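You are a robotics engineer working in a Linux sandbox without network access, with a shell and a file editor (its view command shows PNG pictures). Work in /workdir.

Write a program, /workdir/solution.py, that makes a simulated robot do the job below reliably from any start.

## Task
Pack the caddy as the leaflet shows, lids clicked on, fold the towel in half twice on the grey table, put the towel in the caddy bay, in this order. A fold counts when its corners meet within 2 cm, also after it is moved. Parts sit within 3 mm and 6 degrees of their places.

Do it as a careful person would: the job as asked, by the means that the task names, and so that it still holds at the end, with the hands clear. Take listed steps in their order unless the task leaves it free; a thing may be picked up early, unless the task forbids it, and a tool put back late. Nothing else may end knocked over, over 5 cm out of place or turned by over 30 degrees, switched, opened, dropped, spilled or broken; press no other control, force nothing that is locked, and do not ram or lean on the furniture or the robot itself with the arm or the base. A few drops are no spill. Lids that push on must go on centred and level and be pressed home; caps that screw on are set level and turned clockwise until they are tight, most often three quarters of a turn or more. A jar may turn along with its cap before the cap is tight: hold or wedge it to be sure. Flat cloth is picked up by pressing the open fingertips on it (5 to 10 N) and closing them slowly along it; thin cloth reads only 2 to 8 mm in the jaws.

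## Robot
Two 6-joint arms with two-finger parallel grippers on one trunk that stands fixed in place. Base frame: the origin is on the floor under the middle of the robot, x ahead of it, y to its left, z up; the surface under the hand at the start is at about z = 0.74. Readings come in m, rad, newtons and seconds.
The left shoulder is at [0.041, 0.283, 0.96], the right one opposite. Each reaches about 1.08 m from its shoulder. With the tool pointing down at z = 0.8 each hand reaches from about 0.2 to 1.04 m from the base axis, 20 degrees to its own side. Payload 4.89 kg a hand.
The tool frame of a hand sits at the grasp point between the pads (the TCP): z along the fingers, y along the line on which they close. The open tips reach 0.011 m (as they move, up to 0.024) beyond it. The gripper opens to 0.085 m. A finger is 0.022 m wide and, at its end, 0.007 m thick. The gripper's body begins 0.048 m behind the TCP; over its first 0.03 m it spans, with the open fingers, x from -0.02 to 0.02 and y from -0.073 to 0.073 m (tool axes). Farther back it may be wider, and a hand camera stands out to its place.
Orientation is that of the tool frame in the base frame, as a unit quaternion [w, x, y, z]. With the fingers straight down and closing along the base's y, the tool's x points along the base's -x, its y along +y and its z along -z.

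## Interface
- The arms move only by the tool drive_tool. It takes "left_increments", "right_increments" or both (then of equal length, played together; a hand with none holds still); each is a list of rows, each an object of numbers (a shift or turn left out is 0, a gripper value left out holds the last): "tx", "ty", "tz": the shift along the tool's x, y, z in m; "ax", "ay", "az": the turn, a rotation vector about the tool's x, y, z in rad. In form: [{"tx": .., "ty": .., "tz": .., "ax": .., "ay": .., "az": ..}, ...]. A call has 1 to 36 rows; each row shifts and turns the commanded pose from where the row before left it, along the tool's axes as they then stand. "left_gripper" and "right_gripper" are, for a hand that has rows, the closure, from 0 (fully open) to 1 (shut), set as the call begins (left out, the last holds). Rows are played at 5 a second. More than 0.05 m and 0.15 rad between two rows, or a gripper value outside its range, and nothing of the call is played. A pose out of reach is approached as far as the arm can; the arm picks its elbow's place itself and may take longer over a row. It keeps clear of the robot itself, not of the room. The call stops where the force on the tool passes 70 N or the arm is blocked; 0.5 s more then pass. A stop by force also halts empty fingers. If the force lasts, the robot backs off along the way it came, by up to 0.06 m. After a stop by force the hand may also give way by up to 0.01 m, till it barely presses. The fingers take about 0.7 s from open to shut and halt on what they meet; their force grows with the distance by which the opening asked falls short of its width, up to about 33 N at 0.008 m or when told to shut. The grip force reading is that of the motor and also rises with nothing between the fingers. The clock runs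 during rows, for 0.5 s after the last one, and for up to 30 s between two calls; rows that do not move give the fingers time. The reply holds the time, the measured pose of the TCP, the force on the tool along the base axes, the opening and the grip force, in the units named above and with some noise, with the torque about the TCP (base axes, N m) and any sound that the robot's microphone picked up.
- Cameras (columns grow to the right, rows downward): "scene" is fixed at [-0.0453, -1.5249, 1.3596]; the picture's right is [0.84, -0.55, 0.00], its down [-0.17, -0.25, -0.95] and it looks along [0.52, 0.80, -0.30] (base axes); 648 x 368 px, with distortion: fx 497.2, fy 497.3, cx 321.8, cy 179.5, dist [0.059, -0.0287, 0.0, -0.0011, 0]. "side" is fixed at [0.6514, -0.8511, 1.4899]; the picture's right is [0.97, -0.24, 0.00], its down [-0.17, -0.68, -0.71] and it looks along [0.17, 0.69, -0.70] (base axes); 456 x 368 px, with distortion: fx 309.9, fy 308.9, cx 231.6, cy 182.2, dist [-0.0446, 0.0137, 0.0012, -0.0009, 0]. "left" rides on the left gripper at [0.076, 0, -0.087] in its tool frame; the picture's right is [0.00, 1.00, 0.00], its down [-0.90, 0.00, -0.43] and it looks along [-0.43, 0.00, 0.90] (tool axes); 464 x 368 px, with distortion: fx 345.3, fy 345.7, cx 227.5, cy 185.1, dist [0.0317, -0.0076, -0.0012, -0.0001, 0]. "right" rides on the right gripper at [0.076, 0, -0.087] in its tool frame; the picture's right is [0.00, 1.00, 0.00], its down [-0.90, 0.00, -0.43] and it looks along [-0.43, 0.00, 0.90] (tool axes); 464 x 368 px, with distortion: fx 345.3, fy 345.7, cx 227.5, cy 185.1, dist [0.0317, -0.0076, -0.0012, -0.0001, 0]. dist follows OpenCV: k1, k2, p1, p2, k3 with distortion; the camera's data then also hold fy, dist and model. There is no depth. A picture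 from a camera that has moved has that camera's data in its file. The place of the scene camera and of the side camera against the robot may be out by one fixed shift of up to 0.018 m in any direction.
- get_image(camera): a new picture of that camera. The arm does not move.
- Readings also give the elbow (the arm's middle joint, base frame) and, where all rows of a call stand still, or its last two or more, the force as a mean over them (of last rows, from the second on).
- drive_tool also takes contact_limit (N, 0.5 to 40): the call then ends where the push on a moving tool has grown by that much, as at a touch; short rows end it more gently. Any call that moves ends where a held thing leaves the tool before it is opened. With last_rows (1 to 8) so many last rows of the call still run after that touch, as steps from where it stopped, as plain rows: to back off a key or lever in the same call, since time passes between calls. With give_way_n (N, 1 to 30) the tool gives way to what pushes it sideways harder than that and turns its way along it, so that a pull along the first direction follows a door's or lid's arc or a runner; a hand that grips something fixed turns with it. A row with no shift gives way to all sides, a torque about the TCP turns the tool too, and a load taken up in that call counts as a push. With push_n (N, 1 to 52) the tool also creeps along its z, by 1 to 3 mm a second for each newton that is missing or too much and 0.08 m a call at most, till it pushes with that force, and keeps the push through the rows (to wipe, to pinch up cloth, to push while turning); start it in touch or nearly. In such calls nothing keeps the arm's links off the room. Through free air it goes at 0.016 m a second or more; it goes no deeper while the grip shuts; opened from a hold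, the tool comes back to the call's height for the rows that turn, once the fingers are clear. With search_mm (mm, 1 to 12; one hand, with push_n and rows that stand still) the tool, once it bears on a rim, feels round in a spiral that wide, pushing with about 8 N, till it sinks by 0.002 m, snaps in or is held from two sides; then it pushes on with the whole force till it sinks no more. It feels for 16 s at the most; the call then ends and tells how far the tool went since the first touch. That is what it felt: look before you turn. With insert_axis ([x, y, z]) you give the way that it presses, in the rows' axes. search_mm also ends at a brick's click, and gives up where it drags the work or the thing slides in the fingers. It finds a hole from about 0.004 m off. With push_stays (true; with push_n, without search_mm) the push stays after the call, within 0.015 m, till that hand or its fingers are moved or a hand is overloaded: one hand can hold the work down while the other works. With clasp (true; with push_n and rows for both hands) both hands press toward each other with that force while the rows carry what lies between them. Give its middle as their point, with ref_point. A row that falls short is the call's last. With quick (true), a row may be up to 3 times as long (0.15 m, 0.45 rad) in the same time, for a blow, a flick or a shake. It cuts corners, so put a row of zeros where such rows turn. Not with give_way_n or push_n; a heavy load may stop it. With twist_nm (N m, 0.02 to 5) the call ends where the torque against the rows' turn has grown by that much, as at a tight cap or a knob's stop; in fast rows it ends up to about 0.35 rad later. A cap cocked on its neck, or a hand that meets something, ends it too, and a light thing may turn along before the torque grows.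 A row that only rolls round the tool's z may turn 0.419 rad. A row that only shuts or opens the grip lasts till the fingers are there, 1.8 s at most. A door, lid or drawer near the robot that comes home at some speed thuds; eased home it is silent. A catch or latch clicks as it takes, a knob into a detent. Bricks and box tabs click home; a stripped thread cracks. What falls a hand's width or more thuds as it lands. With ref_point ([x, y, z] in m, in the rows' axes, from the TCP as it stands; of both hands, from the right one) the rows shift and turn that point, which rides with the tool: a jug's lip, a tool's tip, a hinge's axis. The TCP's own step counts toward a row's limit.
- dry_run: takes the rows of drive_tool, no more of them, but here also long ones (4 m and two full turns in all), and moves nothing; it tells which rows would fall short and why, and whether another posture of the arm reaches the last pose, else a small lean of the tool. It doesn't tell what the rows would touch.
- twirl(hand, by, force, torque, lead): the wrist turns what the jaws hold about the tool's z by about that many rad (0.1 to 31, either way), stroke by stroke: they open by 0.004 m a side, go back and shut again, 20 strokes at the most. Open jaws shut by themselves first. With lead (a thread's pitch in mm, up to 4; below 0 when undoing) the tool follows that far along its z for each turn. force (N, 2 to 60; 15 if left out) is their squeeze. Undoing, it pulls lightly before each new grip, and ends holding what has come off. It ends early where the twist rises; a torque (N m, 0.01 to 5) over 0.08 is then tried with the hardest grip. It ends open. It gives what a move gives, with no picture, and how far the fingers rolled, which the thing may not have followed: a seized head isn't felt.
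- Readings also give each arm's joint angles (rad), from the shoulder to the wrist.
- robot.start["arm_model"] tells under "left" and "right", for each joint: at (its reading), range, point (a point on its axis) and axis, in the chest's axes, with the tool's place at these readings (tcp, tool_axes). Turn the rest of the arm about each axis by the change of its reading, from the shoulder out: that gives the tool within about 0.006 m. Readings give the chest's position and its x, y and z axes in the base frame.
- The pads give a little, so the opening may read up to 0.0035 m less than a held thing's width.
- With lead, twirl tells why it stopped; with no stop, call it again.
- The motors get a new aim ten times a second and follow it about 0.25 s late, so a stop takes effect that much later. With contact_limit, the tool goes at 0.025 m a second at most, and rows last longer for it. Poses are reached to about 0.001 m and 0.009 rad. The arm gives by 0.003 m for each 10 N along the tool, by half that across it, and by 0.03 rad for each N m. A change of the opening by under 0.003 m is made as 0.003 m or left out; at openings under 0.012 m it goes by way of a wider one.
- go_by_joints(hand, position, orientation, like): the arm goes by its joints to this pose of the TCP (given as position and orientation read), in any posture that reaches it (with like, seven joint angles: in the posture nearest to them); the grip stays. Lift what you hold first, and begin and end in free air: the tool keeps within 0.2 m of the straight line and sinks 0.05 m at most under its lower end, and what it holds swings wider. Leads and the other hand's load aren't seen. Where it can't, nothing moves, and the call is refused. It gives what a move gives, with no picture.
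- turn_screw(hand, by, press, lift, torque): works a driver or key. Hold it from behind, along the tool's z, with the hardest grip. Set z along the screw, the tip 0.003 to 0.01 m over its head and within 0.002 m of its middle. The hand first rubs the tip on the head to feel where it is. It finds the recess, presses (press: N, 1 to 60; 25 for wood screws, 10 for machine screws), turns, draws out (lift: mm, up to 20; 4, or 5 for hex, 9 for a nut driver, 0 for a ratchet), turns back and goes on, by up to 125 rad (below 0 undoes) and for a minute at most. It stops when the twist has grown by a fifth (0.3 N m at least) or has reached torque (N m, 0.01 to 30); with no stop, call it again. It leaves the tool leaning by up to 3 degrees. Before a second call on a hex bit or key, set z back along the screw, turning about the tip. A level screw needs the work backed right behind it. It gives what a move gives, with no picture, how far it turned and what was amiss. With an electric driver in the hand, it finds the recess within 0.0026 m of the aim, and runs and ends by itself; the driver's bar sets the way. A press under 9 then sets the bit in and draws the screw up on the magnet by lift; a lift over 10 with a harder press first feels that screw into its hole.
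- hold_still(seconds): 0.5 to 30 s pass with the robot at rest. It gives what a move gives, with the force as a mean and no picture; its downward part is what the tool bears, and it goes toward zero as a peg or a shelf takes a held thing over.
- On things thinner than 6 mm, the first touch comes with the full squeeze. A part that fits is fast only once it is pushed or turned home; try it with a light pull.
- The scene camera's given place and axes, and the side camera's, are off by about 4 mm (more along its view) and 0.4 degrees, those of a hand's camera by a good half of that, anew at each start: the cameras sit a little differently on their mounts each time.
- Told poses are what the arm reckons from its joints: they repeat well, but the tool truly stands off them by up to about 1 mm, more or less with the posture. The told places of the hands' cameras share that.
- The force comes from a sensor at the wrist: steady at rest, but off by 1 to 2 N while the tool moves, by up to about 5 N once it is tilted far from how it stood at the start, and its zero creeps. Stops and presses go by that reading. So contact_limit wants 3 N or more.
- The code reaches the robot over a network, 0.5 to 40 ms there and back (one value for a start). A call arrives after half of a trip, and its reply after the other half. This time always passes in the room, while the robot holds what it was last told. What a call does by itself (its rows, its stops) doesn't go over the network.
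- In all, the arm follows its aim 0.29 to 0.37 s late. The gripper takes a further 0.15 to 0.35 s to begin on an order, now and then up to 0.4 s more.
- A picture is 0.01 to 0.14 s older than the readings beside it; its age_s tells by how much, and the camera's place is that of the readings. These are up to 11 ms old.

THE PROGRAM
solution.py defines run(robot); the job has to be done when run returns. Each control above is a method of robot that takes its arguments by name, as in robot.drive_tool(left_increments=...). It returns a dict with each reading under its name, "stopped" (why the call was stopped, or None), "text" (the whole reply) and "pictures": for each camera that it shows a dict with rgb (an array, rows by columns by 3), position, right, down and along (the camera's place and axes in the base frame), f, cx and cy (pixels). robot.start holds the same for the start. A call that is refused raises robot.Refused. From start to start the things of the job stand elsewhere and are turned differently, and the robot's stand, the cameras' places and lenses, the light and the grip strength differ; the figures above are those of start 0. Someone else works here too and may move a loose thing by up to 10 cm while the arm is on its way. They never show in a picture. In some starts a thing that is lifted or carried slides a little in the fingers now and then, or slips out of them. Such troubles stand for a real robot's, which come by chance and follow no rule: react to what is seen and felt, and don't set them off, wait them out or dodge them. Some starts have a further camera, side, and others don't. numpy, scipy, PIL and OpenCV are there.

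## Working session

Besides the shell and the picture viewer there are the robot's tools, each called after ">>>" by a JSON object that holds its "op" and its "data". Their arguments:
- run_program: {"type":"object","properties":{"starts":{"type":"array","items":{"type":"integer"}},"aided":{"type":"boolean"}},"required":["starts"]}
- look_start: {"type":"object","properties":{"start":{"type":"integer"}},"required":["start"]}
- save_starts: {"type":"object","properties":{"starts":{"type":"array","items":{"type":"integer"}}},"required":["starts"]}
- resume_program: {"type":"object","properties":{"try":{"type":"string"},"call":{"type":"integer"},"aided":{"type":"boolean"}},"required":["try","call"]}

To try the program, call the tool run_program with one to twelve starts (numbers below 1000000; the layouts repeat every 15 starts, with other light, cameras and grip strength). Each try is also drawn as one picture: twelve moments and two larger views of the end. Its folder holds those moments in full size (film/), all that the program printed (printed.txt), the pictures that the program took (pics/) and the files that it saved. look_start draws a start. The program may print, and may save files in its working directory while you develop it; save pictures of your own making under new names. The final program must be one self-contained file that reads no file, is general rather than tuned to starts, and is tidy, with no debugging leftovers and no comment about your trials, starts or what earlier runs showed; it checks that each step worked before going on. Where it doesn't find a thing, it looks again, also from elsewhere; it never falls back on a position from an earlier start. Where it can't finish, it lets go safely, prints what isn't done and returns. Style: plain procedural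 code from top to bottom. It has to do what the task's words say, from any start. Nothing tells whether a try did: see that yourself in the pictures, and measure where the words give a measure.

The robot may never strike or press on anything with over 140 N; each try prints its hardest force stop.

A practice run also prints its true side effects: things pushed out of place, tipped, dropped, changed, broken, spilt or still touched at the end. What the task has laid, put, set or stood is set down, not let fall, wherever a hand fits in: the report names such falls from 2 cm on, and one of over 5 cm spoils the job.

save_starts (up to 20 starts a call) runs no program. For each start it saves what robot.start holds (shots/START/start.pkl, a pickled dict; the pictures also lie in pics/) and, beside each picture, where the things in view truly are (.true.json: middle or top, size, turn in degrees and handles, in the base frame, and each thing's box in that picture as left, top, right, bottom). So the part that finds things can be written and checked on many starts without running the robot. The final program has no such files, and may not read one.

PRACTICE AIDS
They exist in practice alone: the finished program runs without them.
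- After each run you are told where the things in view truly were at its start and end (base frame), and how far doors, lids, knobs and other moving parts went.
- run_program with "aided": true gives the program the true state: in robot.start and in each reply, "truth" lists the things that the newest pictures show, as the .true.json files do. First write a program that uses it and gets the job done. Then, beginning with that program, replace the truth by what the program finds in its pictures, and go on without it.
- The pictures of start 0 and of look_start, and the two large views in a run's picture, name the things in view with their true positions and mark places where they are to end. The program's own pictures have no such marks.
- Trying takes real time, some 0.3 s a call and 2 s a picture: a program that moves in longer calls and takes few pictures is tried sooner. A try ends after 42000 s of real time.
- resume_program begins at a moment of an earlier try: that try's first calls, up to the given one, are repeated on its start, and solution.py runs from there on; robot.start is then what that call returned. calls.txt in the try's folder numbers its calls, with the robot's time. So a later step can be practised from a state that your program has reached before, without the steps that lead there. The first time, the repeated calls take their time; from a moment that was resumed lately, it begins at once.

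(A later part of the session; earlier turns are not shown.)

```bash
cd /workdir && ls && wc -l src/*.py && cat build.sh
```

```text
__pycache__
build.sh
cases.py
emb.py
fake.py
final.py
geo.py
mont.py
off.py
pics
pk.py
runs
shots
solution.py
src
src_bak_019
src_v1
start0
sub.py
t_acc.py
t_c.py
t_e.py
t_f.py
t_g.py
t_l.py
t_model.py
t_pack.py
t_plan.py
t_r.py
t_s.py
t_towel.py
t_vis.py
t_w.py
t_x.py
t_y.py
t_z.py
tc.py
tl.sh
v
   210 src/a_head.py
   102 src/b_motion.py
   472 src/c_vision.py
   287 src/d2_rescue.py
    84 src/d3_steps.py
   620 src/d_pack.py
    88 src/dev.py
   457 src/e_towel.py
    19 src/x1.py
    23 src/x2.py
    71 src/x3.py
    36 src/x4.py
    11 src/x5.py
    84 src/x6.py
    21 src/x7.py
    29 src/x8.py
    62 src/x_base.py
     9 src/z_run.py
  2685 total
#!/bin/bash
cd /workdir
cat src/a_head.py src/b_motion.py src/c_vision.py src/d_pack.py src/d2_rescue.py src/d3_steps.py src/e_towel.py src/z_run.py > final.py
cat final.py src/dev.py $@ > solution.py
python3 -m py_compile solution.py
```

```bash
cd /workdir && cat src/a_head.py src/b_motion.py
```

```text
"""Pack the training caddy, fold the towel in half twice and lay it in the caddy's bay.

Lengths are in metres and angles in radians.
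A place is (x, y, heading) on the table.
A pose of a hand is (x, y, z, lean x, lean y, yaw): the tool points down, is turned by the yaw
and is then swung by the lean, a level vector that points where the fingertips swing to.
A lie is a 4 x 4 matrix that takes a thing's own frame, about its middle and with z up, to the base frame.
"""
import cv2
import numpy as np
from scipy.ndimage import maximum_filter1d, minimum_filter1d, uniform_filter1d
from scipy.optimize import least_squares
from scipy.sparse import coo_matrix
from scipy.sparse.csgraph import dijkstra
from scipy.spatial import ConvexHull, cKDTree
from scipy.spatial.transform import Rotation

TABLE = 0.74
HANDS = ("left", "right")
SIDE = {"left": 1, "right": -1}
DEGREE = np.pi / 180

# The arms and grippers.
PAN_AXIS = {"left": np.array([0.06, 0.42, 0.96]), "right": np.array([0.06, -0.42, 0.96])}
INWARD = {"left": -0.134, "right": 0.134}
ARM, WRIST, TOOL = 0.817, 0.1, 0.242
FULL_OPENING = 0.085
POINTING_DOWN = np.diag([-1.0, 1.0, -1.0])

# The caddy, from the middle of its bay: x toward the bottle row, y to the left.
CADDY_FLOOR = TABLE + 0.004
ROW_X, ROW_TOP, PITCH = 0.1286, TABLE + 0.06, 0.068
POCKET = (-0.0253, -0.1635)
BAY_TOP = TABLE + 0.04
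RACK_TOP = TABLE + 0.022

# The parts.
DIVIDER_HEIGHT, DIVIDER_GRIP = 0.076, 0.024
BOTTLE_HEIGHT, NECK = 0.14, 0.041
LID_WIDTH, LID_HEIGHT, SPOUT_TOP = 0.047, 0.017, 0.034
LID_SEAT = CADDY_FLOOR + BOTTLE_HEIGHT - 0.012
WATCH_LENGTH, WATCH_WIDTH, WATCH_HEIGHT, DISPLAY_X = 0.064, 0.049, 0.02, 0.0103
COLOURS = ("red", "yellow", "green", "orange")
TOWEL_LENGTH, TOWEL_WIDTH, LAYER = 0.414, 0.274, 0.005
DIAGONAL = np.hypot(TOWEL_LENGTH, TOWEL_WIDTH)
WATCH, DIVIDER = ("stopwatch", "black"), ("divider", "grey")
BOTTLES, LIDS = ([(kind, colour) for colour in COLOURS] for kind in ("bottle", "lid"))

# The grip on the towel's faces where its hem overhangs the table.
LEVEL = 68 * DEGREE
OVERHANG, HEM_DEPTH, HEM_INSET, AJAR = 0.019, 0.026, 0.034, 0.028
BITE = 0.038

# The room that the parts take: half sides, rounding and height.
SIZES = {"bottle": (0.0, 0.0, 0.028, BOTTLE_HEIGHT), "lid": (0.0, 0.0, 0.024, SPOUT_TOP),
         "stopwatch": (0.014, 0.006, 0.018, WATCH_HEIGHT)}
MIDDLE = {"bottle": BOTTLE_HEIGHT / 2, "lid": LID_HEIGHT / 2, "stopwatch": WATCH_HEIGHT / 2}

# Hue (degrees), its tolerance, and the least and most saturation.
PAINT = {"red": (358, 8, 0.58, 1.0), "orange": (16, 9, 0.62, 1.0), "yellow": (45, 13, 0.6, 1.0),
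         "green": (128, 30, 0.4, 1.0), "blue": (210, 22, 0.27, 1.0), "pink": (343, 20, 0.2, 0.8),
         "brown": (31, 12, 0.35, 0.8)}

state = {}


class Trouble(Exception):
    """A step did not go as meant."""


def name_of(thing):
    return " ".join(thing[::-1])


# ---------------------------------------------------------------- geometry

def heading(angle):
    return np.array([np.cos(angle), np.sin(angle)])


def bearing(vector):
    return np.arctan2(vector[1], vector[0])


def wrapped(angle, period=2 * np.pi):
    return (angle + period / 2) % period - period / 2


def length(vector):
    return np.linalg.norm(vector, axis=-1)


def unit(vector):
    return vector / np.maximum(length(vector), 1e-12)[..., None]


def placed(place, points):
    """Points of a thing's own frame in the base frame; heights stay as they are."""
    points = np.array(points, float)
    c, s = heading(place[2])
    points[..., :2] = points[..., :2] @ np.array([[c, s], [-s, c]]) + place[:2]
    return points


def relative(place, points):
    """Table points of the base frame in a thing's own frame."""
    return placed((0.0, 0.0, -place[2]), np.asarray(points)[..., :2] - place[:2])


def pose_at(point, yaw=0.0, tilt=0.0):
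    """The pose with the TCP at a point and the fingertips swung away from the hand's camera."""
    return np.array([*point, *(tilt * heading(yaw)), yaw], float)


def swing(lean):
    return Rotation.from_rotvec(lean @ [[0.0, -1.0, 0.0], [1.0, 0.0, 0.0]]).as_matrix()


def tool_axes(pose):
    return swing(pose[..., 3:5]) @ Rotation.from_rotvec(pose[..., 5:] * [0.0, 0.0, 1.0]).as_matrix() @ POINTING_DOWN


def pose_from(position, axes):
    lean = unit(axes[:2, 2]) * np.arctan2(length(axes[:2, 2]), -axes[2, 2])
    return np.array([*position, *lean, bearing(-(swing(lean).T @ axes)[:, 0])])


def lie_of(turns, middles):
    lies = np.zeros((*np.shape(middles)[:-1], 4, 4))
    lies[..., :3, :3], lies[..., :3, 3], lies[..., 3, 3] = turns, middles, 1.0
    return lies


def lying_points(lie, points):
    return points @ lie[:3, :3].T + lie[:3, 3]


def corners_of(kind):
    """The corners of a thing's convex hull in its own frame."""
    if kind == "divider":
        half = [(0.0315, -0.038), (0.0315, 0.018), (0.0157, 0.038)]
        return np.array([(side * x, y, z) for x, z in half for side in (-1, 1) for y in (-0.0015, 0.0015)])
    if kind == "stopwatch":
        half = [(0.0315, 0.013), (0.027, 0.02), (0.008, 0.024), (-0.027, 0.017), (-0.0315, 0.011)]
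        return np.array([(x, side * y, z) for x, y in half for side in (-1, 1) for z in (-0.009, 0.009)])
    profile = {"bottle": [(0.028, -0.068), (0.028, 0.042), (NECK / 2, 0.07)],
               "lid": [(LID_WIDTH / 2, -0.008), (LID_WIDTH / 2, 0.008)]}[kind]
    return np.array([(*(radius * heading(k * np.pi / 8)), z) for radius, z in profile for k in range(16)])


def shifted(pose, shift):
    return pose + np.array([*shift, 0.0, 0.0, 0.0])


def raised(pose, by):
    return shifted(pose, (0.0, 0.0, by))


def at_height(pose, z):
    return raised(pose, z - pose[2])


def backed(pose, by):
    return shifted(pose, -by * tool_axes(pose)[:, 2])


def tip_reach(opening):
    """How far the fingertips stand beyond the TCP."""
    return np.sqrt(0.057 ** 2 - (opening / 2 - 0.005) ** 2) - 0.0325


def tips_at(point, yaw, tilt, opening):
    """The pose that has the middle between the fingertips at a point."""
    return backed(pose_at(point, yaw, tilt), tip_reach(opening))


def outward_yaw(hand, point):
    """The heading of the upright plane in which an arm reaches out to a point."""
    offset = point[:2] - PAN_AXIS[hand][:2]
    return bearing(offset) - np.arcsin(INWARD[hand] / length(offset))


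def wrist_joints(hand, pose):
    """The middles of the three wrist joints, from the hand back to the forearm."""
    along = tool_axes(pose)[:, 2]
    last = pose[:3] - TOOL * along
    across = np.array([*heading(outward_yaw(hand, last) + np.pi / 2), 0.0])
    middle = last - WRIST * unit(np.cross(along, across))
    return np.array([last, middle, middle - INWARD[hand] * across])


def spare_reach(hand, pose):
    """How much of the arm's length is left over at a pose; below zero it can't be reached."""
    last, middle, first = wrist_joints(hand, pose)
    twist = max(np.arccos(np.clip(tool_axes(pose)[:, 0] @ unit(middle - last), -1, 1)), abs(pose[5] - outward_yaw(hand, last)))
    if twist > 165 * DEGREE:
        return -1.0
    return ARM - length(first - PAN_AXIS[hand])


def within_reach(hand, pose, spare=0.012):
    """The pose, drawn toward the shoulder as far as the arm needs it."""
    inward = -unit(pose[:2] - PAN_AXIS[hand][:2])
    for _ in range(150):
        if not -1.0 < spare_reach(hand, pose) < spare:
            break
        pose = shifted(pose, (*(0.003 * inward), 0.0))
    return pose


# ---------------------------------------------------------------- moving

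def reading(hand, name):
    return np.array(state["reply"][f"{hand}_{name}"], float)


def pose_of(hand):
    w, x, y, z = reading(hand, "orientation")
    return pose_from(reading(hand, "position"), Rotation.from_quat([x, y, z, w]).as_matrix())


def tips_of(hand):
    return backed(pose_of(hand), -tip_reach(reading(hand, "opening")))[:3]


def row_between(first, second):
    axes = tool_axes(first)
    turn = Rotation.from_matrix(axes.T @ tool_axes(second)).as_rotvec()
    values = [*(axes.T @ (second[:3] - first[:3])), *turn]
    return {name: float(value) for name, value in zip(("tx", "ty", "tz", "ax", "ay", "az"), values)}


def note_slip():
    """Keep in mind where the held thing was lost, and break the step off."""
    held, state["held"] = state["held"], None
    if held["thing"] not in state["stowed"]:
        state["loose"].pop(held["thing"], None)
        state["fallen"][held["thing"]] = tips_of(held["hand"])
    raise Trouble(f"the {name_of(held['thing'])} slipped out of the fingers")


def drive(rows, openings, **options):
    """Play rows for one hand or both; True if they all ran."""
    for hand, opening in openings.items():
        options[hand + "_gripper"] = float(np.clip(1 - opening / FULL_OPENING, 0.0, 1.0))
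    for first in range(0, len(next(iter(rows.values()))), 36):
        part = {hand + "_increments": rows[hand][first:first + 36] for hand in rows}
        state["reply"] = state["robot"].drive_tool(**part, **options)
        state["heard"] += " ".join(line for line in state["reply"]["text"].splitlines() if line.startswith("heard"))
        if state["held"] and "left the tool" in str(state["reply"]["stopped"]):
            note_slip()
        if state["reply"]["stopped"]:
            return False
    return True


def follow(paths, step=0.045, rest=0, openings=None, **options):
    """Take each hand through its poses, in step with the other; True if nothing stopped them."""
    now = {hand: pose_of(hand) for hand in paths}
    rows = {hand: [] for hand in paths}
    for goals in zip(*paths.values()):
        changes = {hand: goal - now[hand] for hand, goal in zip(paths, goals)}
        count = 1
        for goal, change in zip(goals, changes.values()):
            lean = max(length(goal[3:5]), length((goal - change)[3:5]))
            turn = np.hypot(length(change[3:5]), change[5]) * (1 + 0.12 * lean)
            count = max(count, int(np.ceil(max(length(change[:3]) / step, turn / 0.135))))
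        for hand, change in changes.items():
            poses = [now[hand] + change * k / count for k in range(count + 1)]
            rows[hand] += [row_between(a, b) for a, b in zip(poses, poses[1:])]
            now[hand] = poses[-1]
    rows = {hand: rows[hand] + [{"tx": 0.0}] * rest for hand in rows}
    return drive(rows, openings or {}, **options)


def move_hands(paths, **options):
    """Go through free air and make sure that the hands got there."""
    while not follow(paths, **options):
        if "left the tool" not in state["reply"]["stopped"]:
            raise Trouble("a move was stopped: " + state["reply"]["stopped"])
    for hand, path in paths.items():
        if length(pose_of(hand)[:3] - path[-1][:3]) > 0.02:
            raise Trouble(f"the {hand} hand fell short of its goal")


def move(hand, *poses, opening=None, **options):
    move_hands({hand: poses}, openings={} if opening is None else {hand: opening}, **options)


def settle(hand, pose):
    """Take out what is left between the hand and a pose close by."""
    for _ in range(3):
        if length(pose_of(hand)[:2] - pose[:2]) < 0.00025:
            break
        move(hand, pose, rest=1)


def feel(hand, pose, limit=5.0, step=0.004):
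    """Go slowly toward a pose; True if the hand met something on the way."""
    return not follow({hand: [pose]}, step=step, contact_limit=limit)


def wait(hands, count, opening=None, **options):
    openings = {} if opening is None else {hand: opening for hand in hands}
    return drive({hand: [{"tx": 0.0}] * count for hand in hands}, openings, **options)


def set_jaws(hand, opening):
    wait([hand], 1, opening)
    return float(reading(hand, "opening"))
```

```bash
cd /workdir && cat src/c_vision.py
```

```text
# ---------------------------------------------------------------- seeing

def make_view(picture, hand, pose, opening):
    """A picture without distortion or colour cast, with its camera and what the fingers hide."""
    lens = np.array([[picture["f"], 0, picture["cx"]], [0, picture.get("fy", picture["f"]), picture["cy"]],
                     [0, 0, 1.0]])
    size = picture["rgb"].shape[1::-1]
    maps = cv2.initUndistortRectifyMap(lens, np.array(picture.get("dist", np.zeros(5)), float), None, lens,
                                       size, cv2.CV_32FC1)
    rgb = cv2.remap(picture["rgb"].astype(np.float32), *maps, cv2.INTER_CUBIC, borderMode=cv2.BORDER_REPLICATE)
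    view = {"hand": hand, "lens": lens, "size": size, "position": np.array(picture["position"], float),
            "axes": np.array([picture["right"], picture["down"], picture["along"]], float)}
    view["clear"] = np.zeros(size[::-1], np.uint8)
    view["clear"][3:-3, 3:-3] = 1
    for side in (-1, 1):
        finger = [(x * half, side * (opening / 2 + y), tip_reach(opening) + z) for x in (-1, 1)
                  for half, y, z in ((0.013, -0.002, 0.001), (0.013, 0.009, 0.001), (0.014, 0.021, -0.025),
                                     (0.018, 0.062 - opening / 3, -0.06), (0.013, -0.003, -0.06))]
        corners = project(view, pose[:3] + np.array(finger) @ tool_axes(pose).T)
        cv2.fillConvexPoly(view["clear"], cv2.convexHull(corners.astype(np.int32)), 0)
    if hand not in state["white"]:
        pixels = cv2.blur(rgb, (5, 5))[view["clear"] > 0]
        top = pixels.max(1)
        grey = np.median(pixels[(pixels.min(1) > 0.78 * top) & (top > 50) & (top < 235)], axis=0)
        state["white"][hand] = (grey / grey.mean()).astype(np.float32)
    view["rgb"] = np.maximum(rgb, 0) / state["white"][hand]
    view["grey"] = view["rgb"].mean(2)
    view["hsv"] = cv2.cvtColor(cv2.GaussianBlur(view["rgb"], (0, 0), 0.8), cv2.COLOR_RGB2HSV)
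    return view


def look(hand):
    picture = state["robot"].get_image(camera=hand)["pictures"][hand]
    return make_view(picture, hand, pose_of(hand), float(reading(hand, "opening")))


def camera(view):
    """Position and axes of the view's camera, put right by what is known of its mount."""
    mount = state["mount"][view["hand"]]
    return view["position"] + mount[:3] @ view["axes"], Rotation.from_rotvec(mount[3:]).as_matrix() @ view["axes"]


def project(view, points):
    position, axes = camera(view)
    seen = (np.asarray(points, float) - position) @ (view["lens"] @ axes).T
    return seen[..., :2] / np.maximum(seen[..., 2:], 0.01)


def on_level(view, pixels, z):
    """Where the lines of sight through pixels meet the level plane at height z."""
    position, axes = camera(view)
    pixels = np.asarray(pixels, float)
    sight = np.concatenate([pixels, np.ones_like(pixels[..., :1])], -1) @ np.linalg.inv(view["lens"] @ axes).T
    return (position + sight * (z - position[2]) / np.minimum(sight[..., 2:], -1e-6))[..., :2]


def sample(image, pixels):
    pixels = np.asarray(pixels, np.float32)
    flat = pixels.reshape(-1, pixels.shape[-2], 2)
    values = cv2.remap(image.astype(np.float32), flat[..., 0], flat[..., 1], cv2.INTER_LINEAR)
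    return values.reshape(pixels.shape[:-1] + image.shape[2:])


def plan_grid(middle, half_x, half_y, cell):
    """Table points as a picture: x grows with the row and y with the column."""
    xs, ys = (np.arange(-half, half, cell) for half in (half_x, half_y))
    return np.stack(np.meshgrid(xs + middle[0], ys + middle[1], indexing="ij"), -1)


def plan_view(view, image, grid, z):
    return sample(image, project(view, np.dstack([grid, np.full(grid.shape[:2], z)])))


def painted(view, colour, faint=False):
    """The mask of a colour; a faint one also counts where a sheen washes it out."""
    hue, tolerance, least, most = PAINT[colour]
    h, s, v = cv2.split(view["hsv"])
    return ((np.abs(wrapped(h - hue, 360)) < tolerance + 4 * faint) & (s > least * (1 - 0.4 * faint)) & (s <= most)
            & (v > 14) & (view["clear"] > 0)).astype(np.uint8)


def tint(view, colour):
    """How much of a colour each pixel has, in a measure that mixes evenly across a blurred edge."""
    pure = cv2.cvtColor(np.array([[[PAINT[colour][0], 1, 1]]], np.float32), cv2.COLOR_HSV2RGB)[0, 0]
    return view["rgb"] @ unit(pure - pure.mean())


def blobs(mask, least):
    """The pixels (column, row) of each patch of a mask, the largest first."""
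    count, labels, stats, _ = cv2.connectedComponentsWithStats(mask.astype(np.uint8))
    order = sorted(range(1, count), key=lambda k: -stats[k, cv2.CC_STAT_AREA])
    return [np.argwhere(labels == k)[:, ::-1] for k in order if stats[k, cv2.CC_STAT_AREA] >= least]


def disc_mean(image, radius):
    reach = int(np.ceil(radius))
    disc = (np.hypot(*np.mgrid[-reach:reach + 1, -reach:reach + 1]) <= radius).astype(np.float32)
    return cv2.filter2D(image.astype(np.float32), -1, disc / disc.sum(), borderType=cv2.BORDER_CONSTANT)


# A shape is a list of convex parts; each part is given by the closed loops that span it.

def loop(corners, spacing):
    corners = np.array(corners, float)
    return np.concatenate([np.linspace(a, b, max(1, int(length(b - a) / spacing)), endpoint=False)
                           for a, b in zip(corners, np.roll(corners, -1, 0))])


def box_part(x0, x1, y0, y1, heights, spacing):
    return [loop([(x0, y0, z), (x1, y0, z), (x1, y1, z), (x0, y1, z)], spacing) for z in heights]


def round_shape(profile):
    angles = np.arange(60) * np.pi / 30
    rings = [np.c_[radius * heading(angles).T, np.full(60, z)] for radius, z in profile]
    return [[a, b] for a, b in zip(rings, rings[1:])]


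def caddy_shape():
    return [box_part(-0.096, 0.1, -0.1375, 0.1375, (TABLE, BAY_TOP), 0.005),
            box_part(0.094, 0.165, -0.1375, 0.1375, (TABLE, ROW_TOP), 0.005),
            box_part(-0.064, 0.0134, -0.1925, -0.135, (TABLE, TABLE + 0.0125), 0.005)]


def bottle_shape(foot):
    profile = [(0.028, z) for z in np.arange(0.003, 0.065, 0.01)]
    profile += [(0.027, 0.072), (0.025, 0.087), (0.027, 0.102), (0.028, 0.112), (NECK / 2, 0.124),
                (NECK / 2, 0.132), (NECK / 2, BOTTLE_HEIGHT)]
    return round_shape([(radius, foot + z) for radius, z in profile])


def lid_shape(foot):
    return round_shape([(LID_WIDTH / 2, foot), (LID_WIDTH / 2, foot + LID_HEIGHT - 0.001)])


def display_shape(foot):
    return [box_part(DISPLAY_X - 0.0083, DISPLAY_X + 0.0083, -0.0174, 0.0174, [foot + WATCH_HEIGHT], 0.001)]


def divider_shape(foot):
    """The bright upper edge of a divider: its top and the two bevels."""
    edge = [(-0.0315, 0.056), (-0.0157, DIVIDER_HEIGHT), (0.0157, DIVIDER_HEIGHT), (0.0315, 0.056)]
    return [[loop([(x0, -0.0015, foot + z0), (x1, -0.0015, foot + z1), (x1, 0.0015, foot + z1),
                   (x0, 0.0015, foot + z0)], 0.0007)] for (x0, z0), (x1, z1) in zip(edge, edge[1:])]


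def outline(view, shape, place):
    """The points of a shape on its outline in a view, and the outward direction there."""
    fine = 3
    filled = np.zeros((view["size"][1] * fine, view["size"][0] * fine), np.uint8)
    points, ahead = [], []
    for part in shape:
        corners = (project(view, placed(place, np.concatenate(part))) + 0.5) * fine - 0.5
        cv2.fillConvexPoly(filled, cv2.convexHull(np.round(corners * 16).astype(np.int32)), 1, shift=4)
        for ring in part:
            points.append((ring + np.roll(ring, -1, 0)) / 2)
            ahead.append(np.roll(ring, -1, 0))
    points, ahead = np.concatenate(points), np.concatenate(ahead)
    pixels = project(view, placed(place, points))
    normals = unit(project(view, placed(place, ahead)) - pixels)[:, ::-1] * [1, -1]
    outer, inner = (sample(filled, (pixels + way * 0.7 * normals + 0.5) * fine - 0.5) > 0.5 for way in (1, -1))
    normals[outer] *= -1
    keep = (outer != inner) & (sample(view["clear"], pixels) > 0.99)
    return points[keep], pixels[keep], normals[keep]


def find_edges(view, colour, pixels, normals, search):
    """How far out along each normal the thing ends, in pixels; not a number where that isn't seen.

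    The thing is known by its colour or by being "light" or "dark" against what is around it.
    """
    steps = np.arange(-search - 2, search + 2.01, 0.5)
    lines = pixels[:, None] + steps[:, None] * normals[:, None]
    image = tint(view, colour) if colour in PAINT else view["grey"] * (1 if colour == "light" else -1)
    profile = sample(cv2.GaussianBlur(image, (0, 0), 0.7), lines)
    fall = (profile[:, :-2] - profile[:, 2:]) * (sample(view["clear"], lines)[:, 1:-1] > 0.99)
    if colour in PAINT:
        inside, outside = (sample(painted(view, colour, way < 0 and colour in COLOURS),
                                  lines[:, 1:-1] + way * 2.5 * normals[:, None]) for way in (-1, 1))
        allowed = (inside > 0.5) & (outside < 0.5)
    else:
        allowed = np.ones(fall.shape, bool)
    allowed[:, :2] = allowed[:, -2:] = False
    rows = np.arange(len(pixels))
    best = np.clip(np.argmax(fall * allowed, 1), 1, fall.shape[1] - 2)
    before, peak, after = (fall[rows, best + k] for k in (-1, 0, 1))
    offsets = steps[best + 1] + 0.25 * (after - before) / np.maximum(2 * peak - before - after, 1e-6)
    good = allowed[rows, best] & (peak >= np.maximum(before, after)) & (peak > (1.5 if colour in PAINT else 3.0))
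    return np.where(good, offsets - 0.3 * (colour in PAINT), np.nan)


def fit(views, shape, colour, place, searches=(12, 5, 2.5), free="xyh"):
    """Fit a shape's outline to the edges in views.

    What may change: x, y, the heading (h), the height (z) and the mount of the views' camera (m).
    Gives the place, the change of height and the share of the outline that lies on an edge.
    """
    hand = views[0]["hand"]
    values = np.array([*place, 0.0, *state["mount"][hand]])
    chosen = np.array([name in free for name in "xyhzmmmmmm"])
    expected = np.array([0.05, 0.05, 0.3, 0.02, 0.003, 0.003, 0.003, 0.006, 0.006, 0.006])
    centre = np.array([*place, 0.0, *np.zeros(6)])
    share = 0.0

    def misses(trial, marks):
        values[chosen] = trial
        state["mount"][hand] = values[4:].copy()
        return np.concatenate([((project(view, placed(values, points + [0, 0, values[3]])) - edges) * normals).sum(1)
                               for view, points, edges, normals in marks] + [((values - centre) / expected)[chosen]])

    for search in searches:
        marks, total = [], 0
        lifted = [[ring + [0, 0, values[3]] for ring in part] for part in shape]
        for view in views:
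            points, pixels, normals = outline(view, lifted, values)
            if len(points) < 10:
                continue
            offsets = find_edges(view, colour, pixels, normals, search)
            seen = ~np.isnan(offsets)
            total += len(points)
            marks.append((view, points[seen] - [0, 0, values[3]], (pixels + offsets[:, None] * normals)[seen],
                          normals[seen]))
        if sum(len(mark[1]) for mark in marks) < 12:
            return values[:3], values[3], 0.0
        best = least_squares(misses, values[chosen], args=(marks,), loss="cauchy", f_scale=search / 4,
                             x_scale=expected[chosen], max_nfev=25).x
        share = np.sum(np.abs(misses(best, marks)[:-chosen.sum()]) < 1.5) / total
    return values[:3], values[3], share


# ---------------------------------------------------------------- finding the things

def table_grid(cell):
    return plan_grid((0.87, -0.12), 0.3, 0.78, cell)


def compartment(colour, aside=(0.0, 0.0)):
    """The place of a bottle in the caddy's row."""
    y = (1.5 - state["order"].index(colour)) * PITCH
    return np.array([*placed(state["caddy"], np.add((ROW_X, y), aside)), state["caddy"][2]])


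def ground(point):
    """The height of the table, or of the caddy's floor, at a point."""
    point = relative(state["caddy"], point)
    inside = np.all(np.abs(point - (0.034, 0.0)) < (0.129, 0.136)) or np.all(np.abs(point - POCKET) < (0.036, 0.027))
    return CADDY_FLOOR if inside else TABLE


def under_leaflet(points):
    """Which table points lie under or behind the leaflet, whose pictures look like the parts."""
    behind, aside = np.moveaxis(points - state["rack"][:2], -1, 0)
    return (behind > 0.1) & (np.abs(aside + 0.075) < 0.27)


def caddy_only(view):
    """The view without the bottles and lids that may stand before the caddy's outline."""
    covered = cv2.dilate(sum(painted(view, colour) for colour in COLOURS), np.ones((13, 13), np.uint8))
    return {**view, "clear": view["clear"] * (covered == 0)}


def past_bottles(view):
    """The view without what the bottles, where they are known, hide in it."""
    clear = view["clear"].copy()
    for thing in BOTTLES:
        place = compartment(thing[1]) if thing in state["stowed"] else state["loose"].get(thing)
        if place is not None:
            top = LID_SEAT + LID_HEIGHT if ("lid", thing[1]) in state["stowed"] else CADDY_FLOOR + BOTTLE_HEIGHT
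            corners = project(view, placed(place, np.concatenate(round_shape([(0.032, TABLE), (0.032, top)])[0])))
            cv2.fillConvexPoly(clear, cv2.convexHull(np.clip(corners, -9999, 9999).astype(np.int32)), 0)
    return {**view, "clear": clear}


def find_table_edge(view):
    """The x of the table's near edge, where the dark floor ends in a view from over the table."""
    grid = plan_grid(state["caddy"][:2] - (0.2, 0.0), 0.1, 0.2, 0.0005)
    grey, clear = (plan_view(view, image, grid, TABLE) for image in (view["grey"], view["clear"]))
    steps = np.log((grey[6:] + 8) / (grey[:-6] + 8)) * (clear[6:] * clear[:-6] > 0.99)
    return grid[3 + np.argmax(np.median(steps, 1)), 0, 0]


def find_caddy(view):
    """The caddy's place: blue just inside its outline and not just outside."""
    view, grid, guesses = caddy_only(view), table_grid(0.005), []
    blue, clear = (plan_view(view, image, grid, TABLE + 0.03) for image in (painted(view, "blue"), view["clear"]))
    for angle in np.arange(-30, 31, 4) * DEGREE:
        points = relative((0.0, 0.0, angle), plan_grid((0.0, 0.0), 0.25, 0.25, 0.005))
        outside = (np.abs(points - (0.0345, 0.0)) - (0.1305, 0.1375)).max(-1)
        scores = cv2.filter2D(2 * blue - clear, -1, -np.sign(outside) * (np.abs(outside) < 0.03),
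                              borderType=cv2.BORDER_CONSTANT)
        guesses.append((scores.max(), *grid[np.unravel_index(np.argmax(scores), scores.shape)], angle))
    place, _, share = fit([view], caddy_shape(), "blue", max(guesses)[1:], (16, 10, 5, 2.5))
    return place if share > 0.55 and len(outline(view, caddy_shape(), place)[0]) > 80 else None


def round_part(kind, foot):
    return bottle_shape(foot) if kind == "bottle" else lid_shape(foot)


def find_round(views, kind, colour):
    """The place of the bottle or the lid of a colour, outside the caddy's bottle row."""
    cell = 0.003
    grid = table_grid(cell)
    views = [past_bottles(view) if kind == "lid" else view for view in views]
    inside, seen, around = np.zeros((3, *grid.shape[:2]))
    for view in views:
        mask = painted(view, colour)
        for z in ((0.015, 0.045, 0.075, 0.11, 0.135) if kind == "bottle" else (0.01,)):
            paint, clear = (plan_view(view, image, grid, TABLE + z) for image in (mask, view["clear"]))
            inside += disc_mean(paint, 0.022 / cell)
            seen += disc_mean(clear, 0.022 / cell)
            if kind == "lid":
                around += (25 * disc_mean(paint, 0.04 / cell) - 16 * disc_mean(paint, 0.032 / cell)) / 9
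    score = (inside - 2 * around) / (seen + (1.0 if kind == "bottle" else 0.2))
    score[np.all(np.abs(relative(state["caddy"], grid) - (ROW_X, 0.0)) < (0.05, 0.15), axis=-1)] = 0
    score[under_leaflet(grid)] = 0
    for _ in range(3):
        point = grid[np.unravel_index(np.argmax(score), score.shape)]
        if score.max() < 0.4:
            break
        score[length(grid - point) < 0.03] = 0
        shape = round_part(kind, ground(point))
        for view in sorted(views, key=lambda view: -len(outline(view, shape, (*point, 0.0))[0])):
            place, _, share = fit([view], shape, colour, (*point, 0.0), (8, 4, 2.5), "xy")
            if share > 0.5 and length(place[:2] - point) < 0.015:
                return place
    return None


def find_watch(view, foot=TABLE):
    """The stopwatch's place, heading toward its buttons: a light display off the middle of a black case."""
    view, grid = past_bottles(view), table_grid(0.0015)
    grey, clear = (plan_view(view, image, grid, foot + WATCH_HEIGHT) for image in (view["grey"], view["clear"]))
    red = plan_view(view, tint(view, "red") * painted(view, "red"), grid, foot + WATCH_HEIGHT / 2)
    dark = cv2.morphologyEx(grey, cv2.MORPH_OPEN, cv2.getStructuringElement(cv2.MORPH_ELLIPSE, (15, 15)))
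    found = []
    for patch in blobs((grey > 1.7 * dark + 12) & (clear > 0.99) & ~under_leaflet(grid), 130):
        middle, sides, angle = cv2.minAreaRect(grid[patch[:, 1], patch[:, 0]].astype(np.float32))
        if not (0.028 < max(sides) < 0.042 and 0.011 < min(sides) < 0.024) or clear[length(grid - middle) < 0.035].mean() < 0.9:
            continue
        angle = angle * DEGREE + (np.pi / 2 if sides[0] > sides[1] else 0.0)
        signs = []
        for way in (angle, angle + np.pi):
            ahead, aside = np.moveaxis(relative((*middle, way), grid), -1, 0)
            buttons = np.hypot(ahead - 0.024, np.abs(aside) - 0.0105) < 0.005
            beyond_case = (np.abs(ahead - 0.034) < 0.004) & (np.abs(aside) < 0.01)
            signs.append(red[buttons].max(initial=0) + grey[beyond_case].sum() / 70)
        angle += np.pi * np.argmax(signs)
        place, _, share = fit([view], display_shape(foot), "light",
                              (*(middle - DISPLAY_X * heading(angle)), wrapped(angle)), (4, 2.5))
        if share > 0.7:
            found.append((max(signs) - min(signs), place))
    return max(found, key=lambda item: item[0])[1] if found else None


def find_rack(view):
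    """The place of the wooden rack behind the caddy, heading along its grooves."""
    grid = table_grid(0.002)
    wood = plan_view(view, painted(view, "brown"), grid, TABLE + 0.015) > 0.5
    wood = cv2.morphologyEx(wood.astype(np.uint8), cv2.MORPH_CLOSE, np.ones((9, 9), np.uint8))
    for patch in blobs(cv2.morphologyEx(wood, cv2.MORPH_OPEN, np.ones((9, 9), np.uint8)), 400):
        middle, sides, angle = cv2.minAreaRect(grid[patch[:, 1], patch[:, 0]].astype(np.float32))
        if 0.06 < max(sides) < 0.13 and 0.025 < min(sides) < 0.07:
            return np.array([*middle, wrapped(angle * DEGREE + (np.pi / 2 if sides[0] > sides[1] else 0.0), np.pi)])
    return None


def find_dividers(view, rack):
    """The places of the dividers in a view along the rack: thin light edges of a known course."""
    xs = np.linspace(-0.03, 0.03, 21)
    course = np.c_[xs, 0 * xs, CADDY_FLOOR + DIVIDER_HEIGHT - np.maximum(np.abs(xs) - 0.0157, 0) * 1.27]
    grid = plan_grid((0.0, 0.0), 0.036, 0.06, 0.001)
    grey = cv2.GaussianBlur(view["grey"], (0, 0), 1.0)
    angles = rack[2] + np.arange(-12, 13, 3) * DEGREE
    scores = []
    for angle in angles:
        points = np.pad(placed(rack, grid), ((0, 0), (0, 0), (0, 1)))[:, :, None] + placed((0, 0, angle), course)
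        across = np.array([*(0.0035 * heading(angle + np.pi / 2)), 0.0])
        edge, *flanks = (sample(grey, project(view, points + side * across)) for side in (0, -1, 1))
        scores.append(np.tanh(5 * (edge / (np.maximum(*flanks) + 1) - 1)).mean(-1))
    scores, found = np.array(scores), []
    for _ in range(3):
        k, row, column = np.unravel_index(np.argmax(scores), scores.shape)
        if scores[k, row, column] < 0.25:
            break
        scores[:, np.abs(grid[..., 1] - grid[row, column, 1]) < 0.025] = 0
        place, _, share = fit([view], divider_shape(CADDY_FLOOR), "light", (*placed(rack, grid[row, column]), angles[k]),
                              (3, 2, 1.5))
        if share > 0.5:
            found.append(place)
    return sorted(found, key=lambda place: place[1])


def towel_plan(view, cell, z=TABLE + 0.005):
    """A plan of the table, and in it the mask of the towel and of what the view shows."""
    grid = plan_grid((0.8, 0.0), 0.35, 0.7, cell)
    mask = painted(view, "pink") & ((view["hsv"][..., 1] < 0.62) | (painted(view, "red") == 0))
    cloth, clear = (plan_view(view, image, grid, z) for image in (mask, view["clear"]))
    return grid, cv2.morphologyEx((cloth > 0.5).astype(np.uint8), cv2.MORPH_OPEN, np.ones((3, 3), np.uint8)), clear > 0.99


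def find_towel(view, cell):
    """Points all over the towel."""
    grid, cloth, _ = towel_plan(view, cell)
    patches = blobs(cloth, 0.008 / cell ** 2)
    return grid[patches[0][:, 1], patches[0][:, 0]] if patches else None


def towel_outline(view, z=TABLE + 0.005):
    """The towel's outline, anticlockwise in steps of a millimetre, and which of its points are truly seen."""
    grid, cloth, clear = towel_plan(view, 0.001, z)
    contours = cv2.findContours(cloth, cv2.RETR_EXTERNAL, cv2.CHAIN_APPROX_NONE)[0]
    contour = max(contours, key=cv2.contourArea, default=None)
    if contour is None or cv2.contourArea(contour) < 600:
        raise Trouble("can't see the towel")
    columns, rows = contour[:, 0].T
    points = uniform_filter1d(grid[rows, columns], 3, axis=0, mode="wrap")
    seen = cv2.erode(clear.astype(np.uint8), np.ones((7, 7), np.uint8))[rows, columns] > 0
    gone = np.concatenate([[0.0], np.cumsum(length(np.diff(points, axis=0)))])
    index = np.searchsorted(gone, np.arange(0.0, gone[-1], 0.001))
    return points[index], seen[index]


def towel_corners(points, seen, span=40):
    """The outward corners of an outline: the tip, the two edges' ways from it, its angle and its crookedness."""
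    before, after = np.roll(points, span // 2, 0) - points, np.roll(points, -(span // 2), 0) - points
    angles = (bearing(before.T) - bearing(after.T)) % (2 * np.pi)
    corners = []
    for k in np.flatnonzero((angles < 135 * DEGREE) & (angles <= minimum_filter1d(angles, span, mode="wrap"))):
        sides = [np.take(np.arange(len(points)), k + way * np.arange(6, span), mode="wrap") for way in (1, -1)]
        sides = [points[side[seen[side]]] for side in sides]
        if not seen[k] or min(map(len, sides)) < 12:
            continue
        lines = [np.linalg.svd(side - side.mean(0), full_matrices=False) for side in sides]
        ways = np.array([axes[0] * np.sign(axes[0] @ (side.mean(0) - points[k])) for side, (_, _, axes) in zip(sides, lines)])
        normals = np.array([axes[1] for _, _, axes in lines])
        tip = np.linalg.lstsq(normals, [normal @ side.mean(0) for normal, side in zip(normals, sides)], rcond=None)[0]
        corners.append({"tip": tip if length(tip - points[k]) < 0.006 else points[k], "ways": ways,
                        "angle": np.arccos(np.clip(ways[0] @ ways[1], -1, 1)), "index": k,
                        "crooked": max(spread[1] for _, spread, _ in lines) / np.sqrt(span) + length(tip - points[k]) / 5})
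    return corners


def square_corner(points, seen, way):
    """Where two edges of an outline meet, toward a diagonal way; the tip itself may curl and isn't used."""
    offsets = np.abs(points - points[np.argmax(points @ way)])
    edges = [seen & (offsets[:, k] < 0.03) & (np.abs(offsets[:, 1 - k] - 0.046) < 0.02) for k in (0, 1)]
    if not all(edge.any() for edge in edges):
        raise Trouble("a corner of the towel isn't square")
    return np.array([np.median(points[edge, k]) for k, edge in enumerate(edges)])


def read_leaflet(view):
    """The colours of the four round bottle tops in the leaflet's plan, from the robot's left."""
    blue = painted(view, "blue") | (view["grey"] < 0.45 * np.percentile(view["grey"], 90))
    spots = []
    for colour in COLOURS:
        hue, tolerance = PAINT[colour][:2]
        h, s, _ = cv2.split(view["hsv"])
        for patch in blobs((np.abs(wrapped(h - hue, 360)) < tolerance + 2) & (s > 0.45) & (view["clear"] > 0), 50):
            middle, radius = cv2.minEnclosingCircle(patch.astype(np.float32))
            ring = np.array(middle) + (1.2 * radius + 1) * heading(np.arange(24) * np.pi / 12).T
            if len(patch) > 0.55 * np.pi * radius ** 2 and sample(blue, ring).mean() > 0.5:
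                spots.append((colour, np.array(middle), radius))
    for _, middle, radius in spots:
        row = [(on_level(view, pixel, TABLE)[1], colour) for colour, pixel, _ in spots
               if length(pixel - middle) < 9.5 * radius and abs(pixel[1] - middle[1]) < 1.5 * radius]
        if sorted(colour for _, colour in row) == sorted(COLOURS):
            return [colour for _, colour in sorted(row, reverse=True)]
    return None
```

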